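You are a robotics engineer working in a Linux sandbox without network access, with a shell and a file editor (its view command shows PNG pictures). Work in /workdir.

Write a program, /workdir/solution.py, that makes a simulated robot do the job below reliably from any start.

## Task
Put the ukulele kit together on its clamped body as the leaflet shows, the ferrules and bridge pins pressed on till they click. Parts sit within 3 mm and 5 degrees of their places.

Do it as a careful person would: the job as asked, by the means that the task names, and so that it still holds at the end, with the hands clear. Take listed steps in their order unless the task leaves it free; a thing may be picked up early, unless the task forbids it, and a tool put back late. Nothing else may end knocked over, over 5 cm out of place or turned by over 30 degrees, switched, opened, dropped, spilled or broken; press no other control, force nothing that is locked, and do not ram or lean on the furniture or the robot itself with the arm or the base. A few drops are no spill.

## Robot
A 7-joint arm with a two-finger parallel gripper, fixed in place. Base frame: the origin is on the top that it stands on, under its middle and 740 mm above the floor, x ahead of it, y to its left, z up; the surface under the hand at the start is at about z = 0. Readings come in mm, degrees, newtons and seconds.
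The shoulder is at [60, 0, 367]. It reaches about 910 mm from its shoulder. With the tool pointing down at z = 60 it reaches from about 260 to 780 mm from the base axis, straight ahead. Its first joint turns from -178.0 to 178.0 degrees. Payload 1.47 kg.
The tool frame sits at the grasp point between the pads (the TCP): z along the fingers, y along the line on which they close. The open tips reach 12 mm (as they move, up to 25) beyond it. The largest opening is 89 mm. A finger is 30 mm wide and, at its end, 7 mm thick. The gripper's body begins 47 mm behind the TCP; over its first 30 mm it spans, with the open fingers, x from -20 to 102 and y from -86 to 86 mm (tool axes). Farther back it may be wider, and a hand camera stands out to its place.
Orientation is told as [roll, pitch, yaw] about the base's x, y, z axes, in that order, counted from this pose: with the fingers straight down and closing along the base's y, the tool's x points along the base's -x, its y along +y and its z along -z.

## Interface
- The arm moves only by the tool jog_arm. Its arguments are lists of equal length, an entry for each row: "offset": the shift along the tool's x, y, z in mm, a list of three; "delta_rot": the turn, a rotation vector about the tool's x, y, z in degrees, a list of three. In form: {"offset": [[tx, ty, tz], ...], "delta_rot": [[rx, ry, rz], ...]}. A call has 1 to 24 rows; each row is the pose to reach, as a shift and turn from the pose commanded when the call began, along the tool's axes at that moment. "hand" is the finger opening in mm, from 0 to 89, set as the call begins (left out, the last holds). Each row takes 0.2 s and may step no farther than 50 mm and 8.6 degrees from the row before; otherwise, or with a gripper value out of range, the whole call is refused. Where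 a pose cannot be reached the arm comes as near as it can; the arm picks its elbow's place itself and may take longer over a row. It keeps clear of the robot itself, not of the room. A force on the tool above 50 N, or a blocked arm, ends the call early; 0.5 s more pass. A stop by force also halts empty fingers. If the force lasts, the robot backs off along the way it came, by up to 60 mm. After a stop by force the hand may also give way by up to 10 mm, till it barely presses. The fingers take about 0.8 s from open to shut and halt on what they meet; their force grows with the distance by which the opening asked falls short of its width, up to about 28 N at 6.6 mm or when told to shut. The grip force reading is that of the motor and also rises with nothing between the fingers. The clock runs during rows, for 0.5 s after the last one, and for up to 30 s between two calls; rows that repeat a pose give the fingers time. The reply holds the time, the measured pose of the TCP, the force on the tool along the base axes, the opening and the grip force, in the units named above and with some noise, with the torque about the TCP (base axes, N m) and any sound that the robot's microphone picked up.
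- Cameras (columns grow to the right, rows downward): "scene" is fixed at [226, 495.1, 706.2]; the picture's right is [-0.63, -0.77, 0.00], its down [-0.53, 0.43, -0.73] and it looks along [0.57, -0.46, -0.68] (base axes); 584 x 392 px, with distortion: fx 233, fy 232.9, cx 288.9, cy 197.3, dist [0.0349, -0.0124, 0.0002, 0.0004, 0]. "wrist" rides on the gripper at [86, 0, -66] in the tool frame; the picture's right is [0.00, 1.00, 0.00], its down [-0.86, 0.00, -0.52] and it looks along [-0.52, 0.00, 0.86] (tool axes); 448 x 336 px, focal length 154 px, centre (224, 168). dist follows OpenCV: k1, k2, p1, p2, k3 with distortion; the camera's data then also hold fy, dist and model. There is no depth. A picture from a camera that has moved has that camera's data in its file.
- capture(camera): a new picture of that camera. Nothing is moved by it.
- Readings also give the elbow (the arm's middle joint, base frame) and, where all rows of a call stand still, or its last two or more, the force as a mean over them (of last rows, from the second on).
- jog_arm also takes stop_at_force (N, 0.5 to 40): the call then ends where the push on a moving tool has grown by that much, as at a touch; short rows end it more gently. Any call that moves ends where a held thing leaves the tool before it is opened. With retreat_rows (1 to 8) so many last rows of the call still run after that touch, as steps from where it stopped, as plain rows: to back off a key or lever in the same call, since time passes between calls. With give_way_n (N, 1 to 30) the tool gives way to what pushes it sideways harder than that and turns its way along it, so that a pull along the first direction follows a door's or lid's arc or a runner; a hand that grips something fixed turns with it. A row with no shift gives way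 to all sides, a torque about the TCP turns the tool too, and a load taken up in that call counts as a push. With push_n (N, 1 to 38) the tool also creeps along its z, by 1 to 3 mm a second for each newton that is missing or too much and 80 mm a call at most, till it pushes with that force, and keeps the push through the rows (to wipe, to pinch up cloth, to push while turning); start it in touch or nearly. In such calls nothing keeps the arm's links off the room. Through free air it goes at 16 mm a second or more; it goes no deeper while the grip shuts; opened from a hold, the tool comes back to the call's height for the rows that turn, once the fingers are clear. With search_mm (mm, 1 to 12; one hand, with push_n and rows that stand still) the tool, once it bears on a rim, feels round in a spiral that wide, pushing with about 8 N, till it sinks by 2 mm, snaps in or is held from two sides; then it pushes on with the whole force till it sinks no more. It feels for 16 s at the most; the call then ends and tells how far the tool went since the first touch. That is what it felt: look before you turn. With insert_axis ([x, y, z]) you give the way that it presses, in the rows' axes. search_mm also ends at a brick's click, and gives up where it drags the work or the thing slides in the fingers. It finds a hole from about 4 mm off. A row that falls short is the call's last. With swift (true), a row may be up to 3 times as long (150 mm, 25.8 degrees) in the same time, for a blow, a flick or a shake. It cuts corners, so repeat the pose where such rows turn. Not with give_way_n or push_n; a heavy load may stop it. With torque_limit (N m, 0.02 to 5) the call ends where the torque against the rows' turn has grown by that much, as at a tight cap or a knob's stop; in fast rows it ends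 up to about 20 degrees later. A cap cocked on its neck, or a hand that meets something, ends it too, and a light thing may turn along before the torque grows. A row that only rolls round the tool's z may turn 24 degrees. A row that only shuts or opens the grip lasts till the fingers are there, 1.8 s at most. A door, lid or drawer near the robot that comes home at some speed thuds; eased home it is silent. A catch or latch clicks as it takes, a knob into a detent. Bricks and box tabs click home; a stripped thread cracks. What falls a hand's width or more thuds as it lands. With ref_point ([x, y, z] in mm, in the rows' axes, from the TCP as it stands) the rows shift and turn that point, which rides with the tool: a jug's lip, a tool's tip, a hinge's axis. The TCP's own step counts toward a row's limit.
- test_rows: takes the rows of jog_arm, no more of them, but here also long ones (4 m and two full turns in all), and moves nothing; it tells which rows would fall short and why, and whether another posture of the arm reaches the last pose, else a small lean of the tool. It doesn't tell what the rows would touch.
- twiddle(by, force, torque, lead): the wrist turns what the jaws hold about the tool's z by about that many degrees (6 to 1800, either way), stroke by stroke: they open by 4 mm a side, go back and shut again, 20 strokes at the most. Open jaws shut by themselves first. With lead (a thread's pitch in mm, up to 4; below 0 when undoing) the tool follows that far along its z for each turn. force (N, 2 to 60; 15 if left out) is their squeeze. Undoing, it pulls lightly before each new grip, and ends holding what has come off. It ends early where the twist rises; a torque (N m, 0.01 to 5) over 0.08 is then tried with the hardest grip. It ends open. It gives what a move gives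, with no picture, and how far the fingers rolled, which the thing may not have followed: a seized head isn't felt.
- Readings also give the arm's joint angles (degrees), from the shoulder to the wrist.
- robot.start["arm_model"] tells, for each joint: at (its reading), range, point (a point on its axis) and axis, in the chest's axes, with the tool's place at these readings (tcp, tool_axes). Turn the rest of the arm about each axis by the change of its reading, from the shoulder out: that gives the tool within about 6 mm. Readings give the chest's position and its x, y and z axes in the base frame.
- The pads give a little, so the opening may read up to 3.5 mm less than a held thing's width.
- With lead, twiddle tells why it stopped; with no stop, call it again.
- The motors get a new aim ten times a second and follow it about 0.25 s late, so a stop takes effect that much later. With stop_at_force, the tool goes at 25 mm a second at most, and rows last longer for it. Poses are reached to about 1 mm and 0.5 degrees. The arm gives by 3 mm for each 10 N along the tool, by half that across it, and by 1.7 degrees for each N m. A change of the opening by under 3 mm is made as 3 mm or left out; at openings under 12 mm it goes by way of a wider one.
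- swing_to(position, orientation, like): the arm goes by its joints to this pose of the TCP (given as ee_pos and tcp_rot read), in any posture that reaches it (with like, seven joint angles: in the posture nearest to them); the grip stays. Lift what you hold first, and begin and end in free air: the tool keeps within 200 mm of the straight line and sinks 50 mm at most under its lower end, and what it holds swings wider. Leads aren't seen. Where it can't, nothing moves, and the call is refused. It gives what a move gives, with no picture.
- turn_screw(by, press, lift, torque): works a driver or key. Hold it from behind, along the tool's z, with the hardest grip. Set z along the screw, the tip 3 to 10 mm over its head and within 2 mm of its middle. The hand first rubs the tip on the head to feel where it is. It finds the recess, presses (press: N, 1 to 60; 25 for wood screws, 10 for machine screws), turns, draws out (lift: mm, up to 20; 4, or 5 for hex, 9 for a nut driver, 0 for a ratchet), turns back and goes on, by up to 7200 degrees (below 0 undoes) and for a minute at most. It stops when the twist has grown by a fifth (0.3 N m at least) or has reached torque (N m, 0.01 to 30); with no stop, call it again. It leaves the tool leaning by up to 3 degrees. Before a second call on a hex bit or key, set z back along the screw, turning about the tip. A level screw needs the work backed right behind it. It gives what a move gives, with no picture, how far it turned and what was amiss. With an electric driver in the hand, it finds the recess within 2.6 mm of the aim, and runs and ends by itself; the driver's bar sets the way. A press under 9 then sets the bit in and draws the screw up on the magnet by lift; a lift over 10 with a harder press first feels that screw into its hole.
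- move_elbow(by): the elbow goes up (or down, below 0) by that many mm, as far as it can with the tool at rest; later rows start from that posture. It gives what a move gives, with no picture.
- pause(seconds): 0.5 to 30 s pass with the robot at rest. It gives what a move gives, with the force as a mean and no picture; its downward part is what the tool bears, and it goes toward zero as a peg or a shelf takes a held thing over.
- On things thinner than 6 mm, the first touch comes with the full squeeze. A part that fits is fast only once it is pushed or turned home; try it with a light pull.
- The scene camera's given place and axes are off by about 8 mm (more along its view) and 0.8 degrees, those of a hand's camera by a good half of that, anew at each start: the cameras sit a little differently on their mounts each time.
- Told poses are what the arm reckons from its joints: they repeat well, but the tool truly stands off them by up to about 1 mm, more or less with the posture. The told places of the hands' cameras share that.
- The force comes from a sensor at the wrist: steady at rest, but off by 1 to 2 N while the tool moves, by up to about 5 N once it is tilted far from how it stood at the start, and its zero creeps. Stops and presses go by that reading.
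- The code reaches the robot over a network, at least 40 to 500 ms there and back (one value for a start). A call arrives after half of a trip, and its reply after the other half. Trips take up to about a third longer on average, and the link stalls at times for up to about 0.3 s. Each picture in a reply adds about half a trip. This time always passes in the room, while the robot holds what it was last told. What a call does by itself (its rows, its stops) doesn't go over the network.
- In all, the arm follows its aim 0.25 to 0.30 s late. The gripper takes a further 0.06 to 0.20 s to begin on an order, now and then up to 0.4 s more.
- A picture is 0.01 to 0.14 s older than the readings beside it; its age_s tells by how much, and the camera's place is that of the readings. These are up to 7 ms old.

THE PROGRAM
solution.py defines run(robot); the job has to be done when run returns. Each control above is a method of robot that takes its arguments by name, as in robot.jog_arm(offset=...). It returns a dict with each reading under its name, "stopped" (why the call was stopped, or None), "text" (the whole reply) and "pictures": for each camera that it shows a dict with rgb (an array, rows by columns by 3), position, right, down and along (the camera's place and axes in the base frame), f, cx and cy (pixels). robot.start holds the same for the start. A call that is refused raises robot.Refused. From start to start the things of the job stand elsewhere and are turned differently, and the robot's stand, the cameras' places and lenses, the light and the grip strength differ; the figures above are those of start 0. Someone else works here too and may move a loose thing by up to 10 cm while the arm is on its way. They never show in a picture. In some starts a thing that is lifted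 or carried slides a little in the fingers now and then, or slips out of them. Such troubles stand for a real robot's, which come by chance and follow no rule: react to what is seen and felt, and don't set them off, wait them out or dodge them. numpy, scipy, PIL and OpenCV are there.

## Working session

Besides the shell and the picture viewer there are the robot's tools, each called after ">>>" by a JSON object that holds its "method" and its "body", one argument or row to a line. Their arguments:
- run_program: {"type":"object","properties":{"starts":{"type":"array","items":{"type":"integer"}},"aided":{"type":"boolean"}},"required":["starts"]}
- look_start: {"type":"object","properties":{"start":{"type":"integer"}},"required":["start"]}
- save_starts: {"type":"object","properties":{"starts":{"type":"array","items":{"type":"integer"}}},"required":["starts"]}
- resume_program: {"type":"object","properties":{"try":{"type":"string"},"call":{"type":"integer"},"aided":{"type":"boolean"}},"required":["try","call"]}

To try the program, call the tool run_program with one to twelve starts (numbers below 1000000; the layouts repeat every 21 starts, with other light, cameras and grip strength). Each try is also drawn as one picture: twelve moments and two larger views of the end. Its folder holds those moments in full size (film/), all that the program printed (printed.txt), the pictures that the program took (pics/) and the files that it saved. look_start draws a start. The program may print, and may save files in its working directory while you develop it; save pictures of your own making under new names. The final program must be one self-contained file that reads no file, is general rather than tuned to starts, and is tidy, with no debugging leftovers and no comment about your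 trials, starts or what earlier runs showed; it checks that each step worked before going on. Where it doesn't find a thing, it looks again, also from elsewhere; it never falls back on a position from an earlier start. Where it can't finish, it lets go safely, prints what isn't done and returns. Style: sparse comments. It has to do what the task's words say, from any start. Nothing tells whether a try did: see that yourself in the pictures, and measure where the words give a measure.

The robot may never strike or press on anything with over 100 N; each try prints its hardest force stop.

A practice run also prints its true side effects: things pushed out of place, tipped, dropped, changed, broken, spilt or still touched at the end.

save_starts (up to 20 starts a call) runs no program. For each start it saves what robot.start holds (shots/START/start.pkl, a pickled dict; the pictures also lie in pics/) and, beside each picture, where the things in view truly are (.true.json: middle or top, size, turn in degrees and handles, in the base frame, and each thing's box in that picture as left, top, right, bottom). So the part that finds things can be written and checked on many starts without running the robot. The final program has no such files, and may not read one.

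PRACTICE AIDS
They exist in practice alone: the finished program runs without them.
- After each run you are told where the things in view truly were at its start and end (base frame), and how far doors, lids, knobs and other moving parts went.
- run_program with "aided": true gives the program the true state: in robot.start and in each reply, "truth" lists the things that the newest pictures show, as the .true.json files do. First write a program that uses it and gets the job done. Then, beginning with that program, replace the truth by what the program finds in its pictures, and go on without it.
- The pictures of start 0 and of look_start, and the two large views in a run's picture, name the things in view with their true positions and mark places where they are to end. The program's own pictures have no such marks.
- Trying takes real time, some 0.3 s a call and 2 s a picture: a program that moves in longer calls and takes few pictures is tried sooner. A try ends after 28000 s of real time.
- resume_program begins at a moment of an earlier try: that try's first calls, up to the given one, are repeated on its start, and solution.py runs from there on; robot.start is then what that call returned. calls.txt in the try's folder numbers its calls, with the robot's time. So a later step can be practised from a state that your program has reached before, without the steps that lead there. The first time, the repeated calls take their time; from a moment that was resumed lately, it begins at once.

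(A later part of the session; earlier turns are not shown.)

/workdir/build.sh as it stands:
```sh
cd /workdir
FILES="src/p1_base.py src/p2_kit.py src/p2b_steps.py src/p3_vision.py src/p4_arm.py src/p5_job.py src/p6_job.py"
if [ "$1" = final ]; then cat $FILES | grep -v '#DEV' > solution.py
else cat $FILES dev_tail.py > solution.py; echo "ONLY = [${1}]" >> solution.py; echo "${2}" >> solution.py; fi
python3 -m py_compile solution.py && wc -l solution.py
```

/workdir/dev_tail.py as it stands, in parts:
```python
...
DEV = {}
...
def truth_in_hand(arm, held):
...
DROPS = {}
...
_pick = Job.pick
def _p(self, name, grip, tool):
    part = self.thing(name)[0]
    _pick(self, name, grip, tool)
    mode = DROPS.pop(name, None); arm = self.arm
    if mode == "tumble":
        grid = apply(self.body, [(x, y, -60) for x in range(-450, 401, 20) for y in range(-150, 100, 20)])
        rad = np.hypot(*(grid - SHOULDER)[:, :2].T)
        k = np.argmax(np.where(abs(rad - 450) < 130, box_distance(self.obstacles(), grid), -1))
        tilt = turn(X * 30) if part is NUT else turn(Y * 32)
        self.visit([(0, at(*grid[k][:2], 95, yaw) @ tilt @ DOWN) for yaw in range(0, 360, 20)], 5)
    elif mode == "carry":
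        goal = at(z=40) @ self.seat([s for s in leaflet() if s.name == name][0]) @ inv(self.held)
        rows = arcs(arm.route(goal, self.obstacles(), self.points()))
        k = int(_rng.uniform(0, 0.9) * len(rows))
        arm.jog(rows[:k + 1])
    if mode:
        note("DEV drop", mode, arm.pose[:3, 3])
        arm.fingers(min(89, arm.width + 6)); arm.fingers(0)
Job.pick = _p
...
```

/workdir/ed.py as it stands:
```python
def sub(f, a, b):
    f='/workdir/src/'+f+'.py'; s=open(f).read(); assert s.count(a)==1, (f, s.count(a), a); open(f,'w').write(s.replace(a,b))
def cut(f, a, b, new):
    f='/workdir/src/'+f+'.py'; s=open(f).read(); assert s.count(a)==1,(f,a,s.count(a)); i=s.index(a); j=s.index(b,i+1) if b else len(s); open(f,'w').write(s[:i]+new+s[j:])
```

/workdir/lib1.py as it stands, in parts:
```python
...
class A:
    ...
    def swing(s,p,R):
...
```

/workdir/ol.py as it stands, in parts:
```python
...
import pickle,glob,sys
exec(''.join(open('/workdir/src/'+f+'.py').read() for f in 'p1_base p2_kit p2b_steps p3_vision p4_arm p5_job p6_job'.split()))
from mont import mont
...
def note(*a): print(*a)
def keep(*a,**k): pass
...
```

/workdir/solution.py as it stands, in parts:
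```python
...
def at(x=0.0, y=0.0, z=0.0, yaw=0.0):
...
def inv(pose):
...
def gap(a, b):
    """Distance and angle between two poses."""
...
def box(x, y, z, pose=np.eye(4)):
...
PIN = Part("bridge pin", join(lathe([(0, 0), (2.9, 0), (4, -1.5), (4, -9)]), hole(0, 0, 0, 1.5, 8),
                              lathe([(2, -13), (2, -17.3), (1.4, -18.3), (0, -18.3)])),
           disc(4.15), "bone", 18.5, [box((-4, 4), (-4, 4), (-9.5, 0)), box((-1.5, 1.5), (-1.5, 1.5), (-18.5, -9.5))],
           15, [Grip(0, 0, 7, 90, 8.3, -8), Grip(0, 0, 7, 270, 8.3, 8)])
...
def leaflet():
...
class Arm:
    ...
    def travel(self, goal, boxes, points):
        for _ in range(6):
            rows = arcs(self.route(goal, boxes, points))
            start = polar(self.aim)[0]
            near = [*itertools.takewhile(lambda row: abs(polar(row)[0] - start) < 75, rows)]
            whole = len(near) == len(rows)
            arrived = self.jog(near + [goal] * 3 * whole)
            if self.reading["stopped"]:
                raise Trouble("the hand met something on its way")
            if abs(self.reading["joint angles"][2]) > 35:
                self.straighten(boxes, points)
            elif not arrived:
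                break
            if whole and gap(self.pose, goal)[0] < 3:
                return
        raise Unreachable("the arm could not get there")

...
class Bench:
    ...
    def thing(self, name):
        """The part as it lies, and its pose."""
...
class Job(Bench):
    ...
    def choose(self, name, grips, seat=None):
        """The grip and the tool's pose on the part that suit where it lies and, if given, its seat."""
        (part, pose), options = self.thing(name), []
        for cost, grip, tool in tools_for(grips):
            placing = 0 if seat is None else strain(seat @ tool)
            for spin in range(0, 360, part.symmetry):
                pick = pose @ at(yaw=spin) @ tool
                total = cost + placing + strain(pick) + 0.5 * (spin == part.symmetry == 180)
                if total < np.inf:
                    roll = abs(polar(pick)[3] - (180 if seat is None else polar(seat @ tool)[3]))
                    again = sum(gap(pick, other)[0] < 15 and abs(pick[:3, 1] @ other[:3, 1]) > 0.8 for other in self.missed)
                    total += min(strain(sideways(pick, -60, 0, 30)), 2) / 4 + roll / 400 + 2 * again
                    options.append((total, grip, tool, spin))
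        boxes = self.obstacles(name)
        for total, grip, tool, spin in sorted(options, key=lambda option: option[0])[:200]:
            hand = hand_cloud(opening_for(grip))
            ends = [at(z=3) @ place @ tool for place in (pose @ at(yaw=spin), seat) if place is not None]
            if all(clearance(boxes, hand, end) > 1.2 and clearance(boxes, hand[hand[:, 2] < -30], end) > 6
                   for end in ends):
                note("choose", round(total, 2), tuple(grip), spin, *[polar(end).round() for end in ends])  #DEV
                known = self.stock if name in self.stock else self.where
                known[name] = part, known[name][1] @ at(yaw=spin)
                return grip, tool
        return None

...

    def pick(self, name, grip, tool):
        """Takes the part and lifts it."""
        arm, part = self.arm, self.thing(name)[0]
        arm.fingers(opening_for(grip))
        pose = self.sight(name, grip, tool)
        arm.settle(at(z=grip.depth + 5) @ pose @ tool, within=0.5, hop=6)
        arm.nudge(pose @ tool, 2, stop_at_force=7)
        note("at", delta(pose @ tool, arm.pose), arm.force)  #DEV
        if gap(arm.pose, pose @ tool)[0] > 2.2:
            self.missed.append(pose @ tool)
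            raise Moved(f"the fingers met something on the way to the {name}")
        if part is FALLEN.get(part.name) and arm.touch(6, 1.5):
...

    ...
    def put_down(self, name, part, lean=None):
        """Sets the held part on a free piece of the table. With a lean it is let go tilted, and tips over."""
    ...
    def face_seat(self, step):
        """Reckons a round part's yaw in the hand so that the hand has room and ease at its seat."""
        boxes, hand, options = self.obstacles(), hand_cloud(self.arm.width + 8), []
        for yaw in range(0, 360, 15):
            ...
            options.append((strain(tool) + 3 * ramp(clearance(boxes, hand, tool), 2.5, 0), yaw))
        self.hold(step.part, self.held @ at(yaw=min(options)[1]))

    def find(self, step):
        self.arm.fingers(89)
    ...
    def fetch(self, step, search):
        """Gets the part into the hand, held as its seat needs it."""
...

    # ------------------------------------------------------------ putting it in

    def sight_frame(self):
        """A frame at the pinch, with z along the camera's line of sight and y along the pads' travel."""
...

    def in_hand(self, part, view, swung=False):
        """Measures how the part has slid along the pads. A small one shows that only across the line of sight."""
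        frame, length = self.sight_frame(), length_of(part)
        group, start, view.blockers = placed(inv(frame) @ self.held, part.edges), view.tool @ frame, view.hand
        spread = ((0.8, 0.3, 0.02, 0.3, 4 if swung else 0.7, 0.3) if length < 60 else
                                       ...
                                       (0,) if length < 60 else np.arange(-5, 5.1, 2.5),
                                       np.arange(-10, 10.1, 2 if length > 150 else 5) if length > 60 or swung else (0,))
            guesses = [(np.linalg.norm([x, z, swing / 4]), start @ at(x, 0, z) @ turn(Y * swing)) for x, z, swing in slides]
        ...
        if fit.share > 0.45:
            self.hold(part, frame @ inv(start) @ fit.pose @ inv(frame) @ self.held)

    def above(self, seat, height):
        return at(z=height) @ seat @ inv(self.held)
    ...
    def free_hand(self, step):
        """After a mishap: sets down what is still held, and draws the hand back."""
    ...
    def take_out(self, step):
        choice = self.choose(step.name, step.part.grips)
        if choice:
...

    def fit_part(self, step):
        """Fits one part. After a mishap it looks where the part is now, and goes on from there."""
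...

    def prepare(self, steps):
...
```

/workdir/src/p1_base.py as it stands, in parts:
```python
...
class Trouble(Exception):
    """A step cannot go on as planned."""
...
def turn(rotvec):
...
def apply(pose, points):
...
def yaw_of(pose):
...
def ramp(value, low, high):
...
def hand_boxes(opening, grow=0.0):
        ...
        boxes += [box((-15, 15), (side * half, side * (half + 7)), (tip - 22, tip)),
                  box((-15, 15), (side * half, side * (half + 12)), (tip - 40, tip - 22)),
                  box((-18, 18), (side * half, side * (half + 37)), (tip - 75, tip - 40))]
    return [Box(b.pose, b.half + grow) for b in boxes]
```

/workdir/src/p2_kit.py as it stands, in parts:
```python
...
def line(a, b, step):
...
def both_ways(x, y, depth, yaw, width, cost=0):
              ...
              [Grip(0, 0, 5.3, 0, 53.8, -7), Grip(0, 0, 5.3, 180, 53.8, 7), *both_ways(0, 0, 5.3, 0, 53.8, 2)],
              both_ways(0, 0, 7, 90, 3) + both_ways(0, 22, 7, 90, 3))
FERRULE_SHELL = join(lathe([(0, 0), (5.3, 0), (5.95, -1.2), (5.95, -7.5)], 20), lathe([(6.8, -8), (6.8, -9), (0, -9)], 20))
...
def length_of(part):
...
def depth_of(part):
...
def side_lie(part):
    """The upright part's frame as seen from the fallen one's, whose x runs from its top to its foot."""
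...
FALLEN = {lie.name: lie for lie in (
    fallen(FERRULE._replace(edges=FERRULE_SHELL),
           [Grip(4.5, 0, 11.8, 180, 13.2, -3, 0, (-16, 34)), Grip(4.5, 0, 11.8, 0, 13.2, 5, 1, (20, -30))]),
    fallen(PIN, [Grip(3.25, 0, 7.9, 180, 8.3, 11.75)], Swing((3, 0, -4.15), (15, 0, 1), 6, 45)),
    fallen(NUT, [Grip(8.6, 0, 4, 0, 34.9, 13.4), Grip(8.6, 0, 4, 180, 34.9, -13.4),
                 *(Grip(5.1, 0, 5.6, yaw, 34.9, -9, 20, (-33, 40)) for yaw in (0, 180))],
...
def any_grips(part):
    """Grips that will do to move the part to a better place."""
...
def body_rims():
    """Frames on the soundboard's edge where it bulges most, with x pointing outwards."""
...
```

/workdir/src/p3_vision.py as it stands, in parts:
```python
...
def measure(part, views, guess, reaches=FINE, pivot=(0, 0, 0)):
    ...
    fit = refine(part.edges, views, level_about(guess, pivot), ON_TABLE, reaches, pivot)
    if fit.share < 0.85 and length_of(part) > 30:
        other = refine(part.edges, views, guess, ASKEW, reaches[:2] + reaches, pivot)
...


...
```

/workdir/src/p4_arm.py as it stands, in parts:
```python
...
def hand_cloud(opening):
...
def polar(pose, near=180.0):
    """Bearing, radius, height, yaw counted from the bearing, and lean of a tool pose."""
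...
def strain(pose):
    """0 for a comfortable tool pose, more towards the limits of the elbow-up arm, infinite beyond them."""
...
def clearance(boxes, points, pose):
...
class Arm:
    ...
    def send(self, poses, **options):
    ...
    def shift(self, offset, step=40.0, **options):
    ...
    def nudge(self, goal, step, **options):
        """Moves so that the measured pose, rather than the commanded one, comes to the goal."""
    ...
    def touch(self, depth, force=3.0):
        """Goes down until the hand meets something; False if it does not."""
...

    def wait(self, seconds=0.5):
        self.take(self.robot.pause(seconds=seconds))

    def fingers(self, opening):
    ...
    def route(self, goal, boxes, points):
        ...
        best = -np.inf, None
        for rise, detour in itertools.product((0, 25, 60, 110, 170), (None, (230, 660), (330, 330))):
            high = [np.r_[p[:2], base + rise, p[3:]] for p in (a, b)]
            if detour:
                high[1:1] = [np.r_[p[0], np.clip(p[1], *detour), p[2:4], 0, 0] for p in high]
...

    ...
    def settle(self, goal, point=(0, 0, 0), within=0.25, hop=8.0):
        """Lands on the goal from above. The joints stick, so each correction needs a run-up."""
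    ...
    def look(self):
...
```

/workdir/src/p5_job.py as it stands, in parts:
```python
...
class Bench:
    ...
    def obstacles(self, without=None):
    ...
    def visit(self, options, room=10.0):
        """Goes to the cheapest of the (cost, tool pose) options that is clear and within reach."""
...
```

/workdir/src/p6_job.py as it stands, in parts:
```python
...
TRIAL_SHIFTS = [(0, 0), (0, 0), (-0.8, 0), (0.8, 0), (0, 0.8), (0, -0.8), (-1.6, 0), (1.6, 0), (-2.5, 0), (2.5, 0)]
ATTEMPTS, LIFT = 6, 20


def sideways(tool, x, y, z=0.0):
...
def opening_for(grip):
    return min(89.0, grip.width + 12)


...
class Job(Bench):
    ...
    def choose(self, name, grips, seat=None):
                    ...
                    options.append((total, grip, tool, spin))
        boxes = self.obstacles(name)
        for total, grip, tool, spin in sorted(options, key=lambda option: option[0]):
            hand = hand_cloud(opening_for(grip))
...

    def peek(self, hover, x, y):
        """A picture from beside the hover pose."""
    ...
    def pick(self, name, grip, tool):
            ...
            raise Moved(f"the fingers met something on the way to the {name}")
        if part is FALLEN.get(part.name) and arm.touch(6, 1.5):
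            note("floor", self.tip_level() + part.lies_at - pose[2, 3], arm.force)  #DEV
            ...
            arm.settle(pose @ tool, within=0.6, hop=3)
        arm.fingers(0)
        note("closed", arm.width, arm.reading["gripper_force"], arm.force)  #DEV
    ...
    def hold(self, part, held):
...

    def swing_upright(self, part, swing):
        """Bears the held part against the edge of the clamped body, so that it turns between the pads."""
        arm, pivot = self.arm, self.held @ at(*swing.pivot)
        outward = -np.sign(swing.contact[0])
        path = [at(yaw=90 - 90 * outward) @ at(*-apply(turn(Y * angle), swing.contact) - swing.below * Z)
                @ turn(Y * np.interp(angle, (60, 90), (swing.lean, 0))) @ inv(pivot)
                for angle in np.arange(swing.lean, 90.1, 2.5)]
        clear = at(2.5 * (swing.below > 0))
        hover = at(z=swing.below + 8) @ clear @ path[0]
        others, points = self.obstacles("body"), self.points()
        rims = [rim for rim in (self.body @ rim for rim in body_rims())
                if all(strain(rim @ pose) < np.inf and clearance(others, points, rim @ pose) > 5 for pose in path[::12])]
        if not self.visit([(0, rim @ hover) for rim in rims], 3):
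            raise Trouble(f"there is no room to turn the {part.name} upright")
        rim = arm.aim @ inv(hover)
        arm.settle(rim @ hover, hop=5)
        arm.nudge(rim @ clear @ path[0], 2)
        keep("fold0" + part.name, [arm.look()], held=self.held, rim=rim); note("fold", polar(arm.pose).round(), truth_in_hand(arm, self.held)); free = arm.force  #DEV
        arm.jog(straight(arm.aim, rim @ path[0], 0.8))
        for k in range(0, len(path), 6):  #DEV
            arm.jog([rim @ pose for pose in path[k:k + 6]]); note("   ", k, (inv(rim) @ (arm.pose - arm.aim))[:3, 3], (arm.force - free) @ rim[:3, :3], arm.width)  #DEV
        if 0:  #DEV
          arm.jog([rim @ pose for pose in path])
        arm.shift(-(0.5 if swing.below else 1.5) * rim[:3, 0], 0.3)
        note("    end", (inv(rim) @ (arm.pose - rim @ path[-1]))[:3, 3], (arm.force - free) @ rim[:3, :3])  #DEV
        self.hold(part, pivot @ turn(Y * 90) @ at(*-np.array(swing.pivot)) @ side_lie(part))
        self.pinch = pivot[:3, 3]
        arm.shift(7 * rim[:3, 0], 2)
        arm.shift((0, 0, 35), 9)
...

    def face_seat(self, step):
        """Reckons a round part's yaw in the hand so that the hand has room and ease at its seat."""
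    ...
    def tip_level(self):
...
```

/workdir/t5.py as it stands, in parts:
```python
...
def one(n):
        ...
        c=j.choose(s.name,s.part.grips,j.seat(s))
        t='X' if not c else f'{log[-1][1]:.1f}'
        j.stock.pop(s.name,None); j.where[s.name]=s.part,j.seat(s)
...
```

```bash
cd /workdir; python3 - <<'E'
from ed import *
sub('p1_base','''                  box((-15, 15), (side * half, side * (half + 12)), (tip - 40, tip - 22)),
                  box((-18, 18), (side * half, side * (half + 37)), (tip - 75, tip - 40))]''','''                  box((-15, 15), (side * half, side * (half + 14)), (tip - 40, tip - 22)),
                  box((-15, 15), (side * half, side * (half + 27)), (tip - 50, tip - 40)),
                  box((-13, 13), (side * half, side * (half + 38)), (tip - 80, tip - 50))]''')
sub('p2_kit','both_ways(0, 22, 7, 90, 3))','both_ways(0, 23, 6, 90, 3))')
cut('p6_job','''        boxes = self.obstacles(name)
        for total, grip''','''    def peek''','''        boxes, best = self.obstacles(name), (np.inf, None)
        for total, grip, tool, spin in sorted(options, key=lambda option: option[0]):
            if total >= best[0]:
                break
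            hand, pick = hand_cloud(opening_for(grip)), pose @ at(yaw=spin) @ tool
            ends = [at(z=3) @ pick, at(z=LIFT) @ pick] + ([] if seat is None else [at(z=3) @ seat @ tool])
            if all(clearance(boxes, hand, end) > 1.2 for end in ends):
                room = min(clearance(boxes, hand[hand[:, 2] < -25], end) for end in ends)
                if room > (3 if seat is None else 6):
                    best = min(best, (total + 12 * ramp(room, 12, 3), (grip, tool, spin)), key=lambda option: option[0])
        if best[1] is None:
            return None
        grip, tool, spin = best[1]
        note("choose", round(best[0], 2), tuple(grip), spin, polar(pose @ at(yaw=spin) @ tool).round(), seat is None or polar(seat @ tool).round())  #DEV
        known = self.stock if name in self.stock else self.where
        known[name] = part, known[name][1] @ at(yaw=spin)
        return grip, tool

''')
sub('p4_arm','''        for rise, detour in itertools.product((0, 25, 60, 110, 170), (None, (230, 660), (330, 330))):
            high = [np.r_[p[:2], base + rise, p[3:]] for p in (a, b)]
''','''        slants = (0, 20, 45) if min(a[1], b[1]) < 180 else (0,)
        for rise, detour, slant in itertools.product((0, 25, 60, 110, 170), (None, (230, 660), (330, 330)), slants):
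            high = [np.r_[p[0], p[1] + slant * (p[1] < 180), base + rise, p[3:]] for p in (a, b)]
''')
sub('p6_job','return min(89.0, grip.width + 12)','return min(89.0, max(grip.width + 10, 14))')

# small parts lie level; the fingers feel for the floor
sub('p3_vision','if fit.share < 0.85 and length_of(part) > 30:','if fit.share < 0.85 and part.name not in FALLEN:')
cut('p6_job','''        if part is FALLEN.get(part.name) and arm.touch''','''        arm.fingers(0)''','''        if part is FALLEN.get(part.name) and depth_of(part) - grip.depth < 1 and arm.touch(4, 2):
            note("floor", self.tip_level() + depth_of(part) - pose[2, 3], arm.force)  #DEV
            pose = at(*pose[:2, 3], self.tip_level() + depth_of(part), yaw_of(pose))
''')
sub('p4_arm','''    def wait(self''','''    def force_along(self, poses):
        """Runs through the poses against a resistance, with the aim leading by as much as the arm yields."""
        for pose in poses:
            for _ in range(3):
                self.send([at(*np.clip((self.aim - self.pose)[:3, 3], -7, 7)) @ pose] * 2)
                note("     ", (self.pose - pose)[:3, 3], self.force, self.width)  #DEV
                if np.linalg.norm((self.pose - pose)[:3, 3]) < 1.1:
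                    break

    def wait(self''')
cut('p6_job','''    def swing_upright''','''    def face_seat''','''    def swing_upright(self, part, swing):
        """Bears the held part against the edge of the clamped body, so that it turns between the pads."""
        arm, pivot = self.arm, self.held @ at(*swing.pivot)
        stages = [(angle, swing.lean) for angle in np.arange(swing.lean, 90.1, 7.5)]
        stages += [(90, lean) for lean in np.arange(swing.lean - 7.5, -0.1, -7.5)]
        path = [at(yaw=180 * (swing.contact[0] < 0)) @ turn(Y * 0) for _ in ()]
        path = [at(yaw=90 + 90 * np.sign(swing.contact[0])) @ at(*-apply(turn(Y * angle), swing.contact) - swing.below * Z)
                @ turn(Y * lean) @ inv(pivot) for angle, lean in stages]
        clear = at(2.5 * (swing.below > 0))
        hover = at(z=swing.below + 8) @ clear @ path[0]
        others, points = self.obstacles("body"), self.points()
        rims = [rim for rim in (self.body @ rim for rim in body_rims())
                if all(strain(rim @ pose) < np.inf and clearance(others, points, rim @ pose) > 5 for pose in path[::3])]
        if not self.visit([(strain(rim @ path[-1]), rim @ hover) for rim in rims], 3):
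            raise Trouble(f"there is no room to turn the {part.name} upright")
        rim = arm.aim @ inv(hover)
        arm.settle(rim @ hover, hop=5)
        arm.nudge(rim @ clear @ path[0], 2)
        note("fold", polar(arm.pose).round(), arm.reading["joint angles"], arm.force, rim[:3, 0])  #DEV
        arm.force_along([rim @ pose for pose in [*path, at(-1) @ path[-1]]])
        self.hold(part, pivot @ turn(Y * 90) @ at(*-np.array(swing.pivot)) @ side_lie(part))
        self.pinch = pivot[:3, 3]
        arm.line(rim @ at(4) @ path[-1], 2)
        arm.shift((0, 0, 16), 4)
        arm.shift(-9 * rim[:3, 0])
        keep("fold1" + part.name, [arm.look()], held=self.held, rim=rim, pinch=self.pinch, truth=truth_in_hand(arm, self.held)); note("folded", truth_in_hand(arm, self.held), arm.reading["joint angles"])  #DEV

''')
sub('p6_job','''        path = [at(yaw=180 * (swing.contact[0] < 0)) @ turn(Y * 0) for _ in ()]
''','')
E
grep -n "outward = -np.sign" -A3 src_old2/p6_job.py | head; python3 t5.py 8 11 13 14
```

```text
 8  1.7  0.0  0.0  0.0  0.0  0.1  0.4  0.0  0.7  0.4  0.7  1.4  1.3  4.9
11  6.0  1.6  1.7  2.4  2.5  0.1 12.1 11.9  0.9  0.8  0.8  0.2  0.2    X
13  0.1  0.0  1.5  0.0  1.5  1.4  1.5  2.5    X  0.0  0.9  0.0  0.9  3.1
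14  0.1  0.0  2.1  0.0  1.8  1.9  0.5  2.5    X  0.0  1.4  0.8  2.3  0.3
```

```bash
cd /workdir; python3 - <<'E'
from ed import *
sub('p6_job','''        """The grip and the tool's pose on the part that suit where it lies and, if given, its seat."""''','''        """The way to take the part that best suits where it lies and, if given, its seat."""''')
sub('p6_job','''boxes, best = self.obstacles(name), (np.inf, None)''','''boxes, best = self.obstacles(name), Choice(np.inf, None, None, 0)''')
sub('p6_job','if total >= best[0]:','if total >= best.cost:')
cut('p6_job','''                if room > (3 if seat''','''    def peek''','''                total += 12 * ramp(room, 12, 3)
                if room > 3 and total < best.cost:
                    best = Choice(total, grip, tool, spin)
        if best.grip: note("choose", round(best[0], 2), tuple(best.grip), best.spin, polar(pose @ at(yaw=best.spin) @ best.tool).round(), seat is None or polar(seat @ best.tool).round())  #DEV
        return best

''')
sub('p6_job','ATTEMPTS, LIFT = 6, 20\n','ATTEMPTS, LIFT = 6, 20\nChoice = namedtuple("Choice", "cost grip tool spin")\n')
sub('p6_job','''    def pick(self, name, grip, tool):
        """Takes the part and lifts it."""
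        arm, part = self.arm, self.thing(name)[0]
''','''    def pick(self, name, choice):
        """Takes the part and lifts it."""
        arm, (_, grip, tool, spin) = self.arm, choice
        if grip is None:
            raise Trouble(f"the {name} cannot be reached")
        known = self.stock if name in self.stock else self.where
        part, place = known[name]
        known[name] = part, place @ at(yaw=spin)
''')
cut('p6_job','''        for _ in range(6):
            if search or''','''    # ------------------------------------------------------------ putting it in''','''        for count in range(7):
            if search or name not in self.stock:
                self.find(step)
            lie = self.thing(name)[0]
            choice = self.choose(name, lie.grips, self.seat(step) if lie is part else None)
            if choice.cost > (1e3 if count else 8):
                spare = self.choose(name, any_grips(lie))
                if spare.cost + 4 < choice.cost:
                    self.pick(name, spare)
                    self.put_down(name, lie)
                    continue
            self.pick(name, choice)
            if lie is part:
                return
            if choice.grip.leans:
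                self.put_down(name, lie, choice.grip.leans[1])
                continue
            self.swing_upright(part, lie.swing)
            if part is PIN and self.stands_in_hand(step):
                return
            self.put_down(name, part)
        raise Trouble(f"the {name} could not be taken the right way up")

''')
cut('p6_job','''    def face_seat''','''        boxes, hand, options''','''    def stands_in_hand(self, step):
        """Whether the swung pin has come upright. If so, reckons its yaw so that the hand has room at its seat."""
        before = self.held
        if self.in_hand(step.part, self.arm.look(), np.arange(-90, 26, 5)) < 0.55 or gap(before, self.held)[1] > 28:
            return False
''')
sub('p6_job','''        self.hold(step.part, self.held @ at(yaw=min(options)[1]))
''','''        self.hold(step.part, self.held @ at(yaw=min(options)[1]))
        return True
''')
sub('p6_job','def in_hand(self, part, view, swung=False):','def in_hand(self, part, view, swings=()):')
sub('p6_job','''        frame, length = self.sight_frame(), length_of(part)
''','''        frame, length, swung = self.sight_frame(), length_of(part), len(swings) > 0
''')
sub('p6_job','''np.arange(-10, 10.1, 2 if length > 150 else 5) if length > 60 or swung else (0,))''','''swings if swung else np.arange(-10, 10.1, 2 if length > 150 else 5) if length > 60 else (0,))''')
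sub('p6_job','''            self.hold(part, frame @ inv(start) @ fit.pose @ inv(frame) @ self.held)
''','''            self.hold(part, frame @ inv(start) @ fit.pose @ inv(frame) @ self.held)
        return fit.share
''')
cut('p6_job','''        choice = self.choose(step.name, step.part.grips)''','''    def fit_part''','''        self.pick(step.name, self.choose(step.name, step.part.grips))
        self.arm.shift((0, 0, step.entry), 3)
        self.put_down(step.name, step.part)

''')
s=open('dev_tail.py').read()
s=s.replace('def _p(self, name, grip, tool):','def _p(self, name, choice):').replace('_pick(self, name, grip, tool)','_pick(self, name, choice)')
s=s.replace('arm.fingers(min(89, arm.width + 6)); arm.fingers(0)','arm.grasp = None; arm.fingers(min(89, arm.width + 6)); arm.grasp = 200; arm.wait()')
open('dev_tail.py','w').write(s)
s=open('t5.py').read()
s=s.replace("t='X' if not c else f'{log[-1][1]:.1f}'","t=f'{c.cost:.1f}'+(f'/{j.choose(s.name,any_grips(s.part)).cost:.1f}' if c.cost>8 else '')")
open('t5.py','w').write(s)
E
python3 t5.py 11 13 14
cat > exp3.py <<'E'

def run(robot):
    job, steps = Job(robot), leaflet()
    job.prepare(steps); S = {s.name: s for s in steps}; DEV.update(job=job)
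    real = Job.seat
    def seat(self, step):
        return real(self, step) if step.base in ("body",) or step.base in DONE else seat(self, S[step.base]) @ step.seat
    Job.seat = seat; DONE = []
    for name, rounds in PLAN:
        step = S[name]; note("=====", name, job.arm.reading["time_s"])
        if not rounds:
            if "pin" in name: DROPS[name] = "tumble"
            try: job.fit_part(step); DONE.append(name); print(name, "ok")
            except Trouble as t: print(name, "FAILED", t)
            continue
        try:
            job.fetch(step, False)
            for k in range(rounds):
                DEV["round"] = k
                if k in ALT: ALT[k]()
                try: force_drop(job, name, step.part, "tumble")
                except Dropped: job.free_hand(step)
                for attempt in range(2):
                    try: job.fetch(step, False); print(name, k, "ok"); break
                    except Trouble as t: note("TROUBLE", t); print(name, k, t); job.free_hand(step)
                else: break
            if job.held is not None: job.put_down(name, step.part)
        except Trouble as t: print(name, "FAILED", t); job.free_hand(step)
ALT = {}
E
python3 - <<'E'
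s=open('/workdir/dev_tail.py').read()
s=s.replace('''    mode = DROPS.pop(name, None); arm = self.arm
''','''    force_drop(self, name, part, DROPS.pop(name, None))
def force_drop(self, name, part, mode):
    arm = self.arm
''')
open('/workdir/dev_tail.py','w').write(s)
E
sh build.sh '' 'ATTEMPTS=3; DEV["short"]=1'; cat exp3.py >> solution.py; cat >> solution.py <<'E'
PLAN = [("bridge",0),("bridge pin 1",0),("bridge pin 2",0),("saddle",2),("nut",3)]
def _alt(): FALLEN["nut"].grips[:] = [g._replace(cost=0) for g in FALLEN["nut"].grips[2:]]
def _alt2():
    if DEV["job"].held is not None and abs(DEV["job"].arm.width - 5.9) < 1: _alt()
ALT[1] = _alt2
E
```

```text
11  6.0  1.6  1.7  2.4  2.5  0.1 12.1/6.5 11.9/6.3  0.9  0.8  0.8  0.2  0.3 inf/17.4
13  0.1  0.0  1.5  0.0  1.5  1.4  1.5  2.5 27.3/24.6  0.0  0.9  0.0  0.9  3.1
14  0.1  0.0  2.1  0.0  1.8  1.9  0.5  2.5 inf/14.9  0.0  1.4  0.8  2.3  0.3
1855 solution.py
```

>>> {"method": "run_program", "body": {
  "starts": [3,7,5],
  "aided": true
}}

```text
start 3: the program ran to its end; ended at 1931 s after 1347 calls; force stops 0; side effects: none; picture: runs/022_start3/film.png
truly, at the start (base frame, mm): ukulele neck middle [365.0, 373.0, 31.0], turned -89.0 degrees; fretboard middle [189.0, 250.0, 15.0], turned -94.0 degrees; bridge middle [51.0, 444.0, 5.0], turned -18.0 degrees; carved rosette middle [143.0, 438.0, 6.0], turned -57.0 degrees; bone nut middle [425.0, -268.0, 18.0], turned -25.0 degrees; bone saddle middle [459.0, -284.0, 19.0], turned -25.0 degrees; brass ferrule middle [364.0, -218.0, 18.0], turned -115.0 degrees; brass ferrule middle [347.0, -254.0, 18.0], turned -115.0 degrees; brass ferrule middle [397.0, -233.0, 18.0], turned -115.0 degrees; brass ferrule middle [380.0,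 -269.0, 18.0], turned -115.0 degrees; leaflet middle [585.0, 216.0, 133.0], turned -85.0 degrees; neck rest middle [365.0, 370.0, 14.0], turned -89.0 degrees
truly, at the end (base frame, mm): ukulele neck middle [365.0, 373.0, 31.0], turned -89.0 degrees; fretboard middle [189.0, 250.0, 15.0], turned -94.0 degrees; bridge middle [279.0, -59.0, 71.0], turned -90.0 degrees; carved rosette middle [143.0, 438.0, 6.0], turned -57.0 degrees; bone nut middle [198.0, -335.0, 3.0], turned 38.0 degrees; bone saddle middle [342.0, -341.0, 2.0], turned 0.0 degrees; brass ferrule middle [364.0, -218.0, 18.0], turned -115.0 degrees; bridge pin middle [278.0, -223.0, 14.0], turned -115.0 degrees; brass ferrule middle [347.0, -254.0, 18.0], turned -115.0 degrees; bridge pin middle [294.0, -328.0, 4.0], turned 143.0 degrees; brass ferrule middle [397.0, -233.0, 18.0], turned -115.0 degrees; bridge pin middle [312.0, -330.0, 4.0], turned 45.0 degrees; brass ferrule middle [380.0, -269.0, 18.0], turned -115.0 degrees; parts holder middle [372.0, -244.0, 8.0], turned -115.0 degrees
bridge ok
bridge pin 1 - it slipped out of the fingers
bridge pin 1 - the bridge pin 1 was not found
bridge pin 1 - the bridge pin 1 was not found
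bridge pin 1 FAILED the bridge pin 1 was not found
bridge pin 2 - it slipped out of the fingers
bridge pin 2 - the bridge pin 2 is not where it was
bridge pin 2 - there is no room to turn the bridge pin upright
bridge pin 2 FAILED there is no room to turn the bridge pin upright
saddle 0 the saddle is not where it was
saddle 0 the saddle could not be taken the right way up
nut 0 the nut was not found
nut 0 the nut was not found

start 7: the program ran to its end; ended at 1296 s after 698 calls; force stops 0; side effects: none; picture: runs/022_start7/film.png
truly, at the start (base frame, mm): ukulele neck middle [411.0, 487.0, 31.0], turned -88.0 degrees; fretboard middle [96.0, 330.0, 15.0], turned -87.0 degrees; bridge middle [183.0, 613.0, 5.0], turned 3.0 degrees; carved rosette middle [265.0, 643.0, 6.0], turned -73.0 degrees; bone nut middle [374.0, -156.0, 18.0], turned -18.0 degrees; bone saddle middle [411.0, -167.0, 19.0], turned -18.0 degrees; brass ferrule middle [308.0, -113.0, 18.0], turned -108.0 degrees; brass ferrule middle [296.0, -151.0, 18.0], turned -108.0 degrees; brass ferrule middle [342.0, -124.0, 18.0], turned -108.0 degrees; brass ferrule middle [330.0, -162.0, 18.0], turned -108.0 degrees; leaflet middle [592.0, 198.0, 133.0], turned -92.0 degrees; neck rest middle [411.0, 484.0, 14.0], turned -88.0 degrees
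truly, at the end (base frame, mm): ukulele neck middle [411.0, 487.0, 31.0], turned -88.0 degrees; fretboard middle [96.0, 330.0, 15.0], turned -87.0 degrees; bridge middle [280.0, 41.0, 71.0], turned -90.0 degrees; carved rosette middle [265.0, 643.0, 6.0], turned -73.0 degrees; bone nut middle [465.0, -14.0, 5.0], turned -148.0 degrees; bone saddle middle [403.0, 263.0, 2.0], turned 120.0 degrees; bridge pin middle [235.0, -90.0, 14.0], turned -108.0 degrees; brass ferrule middle [308.0, -113.0, 18.0], turned -108.0 degrees; bridge pin middle [223.0, -128.0, 14.0], turned -108.0 degrees; brass ferrule middle [295.0, -151.0, 18.0], turned -108.0 degrees; brass ferrule middle [342.0, -124.0, 18.0], turned -108.0 degrees; brass ferrule middle [330.0, -162.0, 18.0], turned -108.0 degrees; parts holder middle [319.0, -138.0, 8.0], turned -108.0 degrees; leaflet middle [592.0, 198.0, 133.0], turned -92.0 degrees; mug middle [620.0, -290.0, 48.0], turned 0.0 degrees
bridge ok
bridge pin 1 - it slipped out of the fingers
bridge pin 1 ok
bridge pin 2 - it slipped out of the fingers
bridge pin 2 ok
saddle 0 the saddle is not where it was
saddle 0 the saddle is not where it was
nut 0 the fingers did not get hold of the nut
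nut 0 it slipped out of the fingers

start 5: the program ran to its end; ended at 1480 s after 936 calls; force stops 0; side effects: none; picture: runs/022_start5/film.png
truly, at the start (base frame, mm): ukulele neck middle [646.0, -381.0, 31.0], turned 178.0 degrees; fretboard middle [472.0, -101.0, 15.0], turned 172.0 degrees; bridge middle [718.0, -85.0, 5.0], turned -53.0 degrees; carved rosette middle [670.0, -182.0, 6.0], turned -151.0 degrees; bone nut middle [69.0, -389.0, 18.0], turned -89.0 degrees; bone saddle middle [70.0, -427.0, 19.0], turned -89.0 degrees; brass ferrule middle [89.0, -313.0, 18.0], turned -179.0 degrees; brass ferrule middle [89.0, -349.0, 18.0], turned -179.0 degrees; brass ferrule middle [49.0, -349.0, 18.0], turned -179.0 degrees; fretboard rest middle [473.0, -101.0, 6.0], turned 172.0 degrees
truly, at the end (base frame, mm): ukulele neck middle [646.0, -381.0, 31.0], turned 178.0 degrees; fretboard middle [472.0, -101.0, 15.0], turned 172.0 degrees; bridge middle [241.0, -280.0, 71.0], turned 180.0 degrees; carved rosette middle [670.0, -182.0, 6.0], turned -151.0 degrees; bone nut middle [558.0, -191.0, 5.0], turned -180.0 degrees; bone saddle middle [497.0, -191.0, 2.0], turned 31.0 degrees; brass ferrule middle [50.0, -312.0, 17.0], turned -179.0 degrees; brass ferrule middle [91.0, -348.0, 17.0], turned -179.0 degrees; brass ferrule middle [51.0, -348.0, 17.0], turned -179.0 degrees; fretboard rest middle [473.0, -101.0, 6.0], turned 172.0 degrees; neck rest middle [644.0, -381.0, 14.0], turned 178.0 degrees; leaflet middle [490.0, -561.0, 133.0], turned 178.0 degrees
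bridge ok
bridge pin 1 - it slipped out of the fingers
bridge pin 1 ok
bridge pin 2 - it slipped out of the fingers
bridge pin 2 ok
saddle 0 the saddle is not where it was
saddle 0 the saddle is not where it was
nut 0 ok
nut 1 ok
nut 2 the fingers met something on the way to the nut
nut 2 ok
```

```bash
cd /workdir && ls && wc -l src/*.py && cat build.sh && cat lg.sh && cat exp3.py
```

```text
__pycache__
ba.py
body18.pkl
build.sh
dev_survey.py
dev_tail.py
ed.py
exp1.py
exp2.py
exp3.py
f1.py
f2.py
f3.py
jig0.pkl
kin.py
lg.sh
lib0.py
lib1.py
meas.py
mont.py
neck18.pkl
off.py
ol.py
pics
res.pkl
runs
sc.py
shots
solution.py
src
src_old1
src_old2
start0
t1.py
t2.py
t3.py
t4.py
t5.py
t_hand.py
t_lathe.py
v
vis.py
  158 src/p1_base.py
  287 src/p2_kit.py
   28 src/p2b_steps.py
  268 src/p3_vision.py
  319 src/p4_arm.py
  253 src/p5_job.py
  481 src/p6_job.py
 1794 total
cd /workdir
FILES="src/p1_base.py src/p2_kit.py src/p2b_steps.py src/p3_vision.py src/p4_arm.py src/p5_job.py src/p6_job.py"
if [ "$1" = final ]; then cat $FILES | grep -v '#DEV' > solution.py
else cat $FILES dev_tail.py > solution.py; echo "ONLY = [${1}]" >> solution.py; echo "${2}" >> solution.py; fi
python3 -m py_compile solution.py && wc -l solution.py
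# usage: lg.sh run_start [awk step regex]
sed 's/np.float64//g; s/array//g; s/  */ /g; s/\[ /[/g; s/-0\.00/0/g; s/0\.00/0/g' /workdir/runs/$1/log.txt | cut -c1-${W:-170} | awk -v r="${2:-.}" '/=====/{p=($0~r)} p'

def run(robot):
    job, steps = Job(robot), leaflet()
    job.prepare(steps); S = {s.name: s for s in steps}; DEV.update(job=job)
    real = Job.seat
    def seat(self, step):
        return real(self, step) if step.base in ("body",) or step.base in DONE else seat(self, S[step.base]) @ step.seat
    Job.seat = seat; DONE = []
    for name, rounds in PLAN:
        step = S[name]; note("=====", name, job.arm.reading["time_s"])
        if not rounds:
            if "pin" in name: DROPS[name] = "tumble"
            try: job.fit_part(step); DONE.append(name); print(name, "ok")
            except Trouble as t: print(name, "FAILED", t)
            continue
        try:
            job.fetch(step, False)
            for k in range(rounds):
                DEV["round"] = k
                if k in ALT: ALT[k]()
                try: force_drop(job, name, step.part, "tumble")
                except Dropped: job.free_hand(step)
                for attempt in range(2):
                    try: job.fetch(step, False); print(name, k, "ok"); break
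                    except Trouble as t: note("TROUBLE", t); print(name, k, t); job.free_hand(step)
                else: break
            if job.held is not None: job.put_down(name, step.part)
        except Trouble as t: print(name, "FAILED", t); job.free_hand(step)
ALT = {}
```

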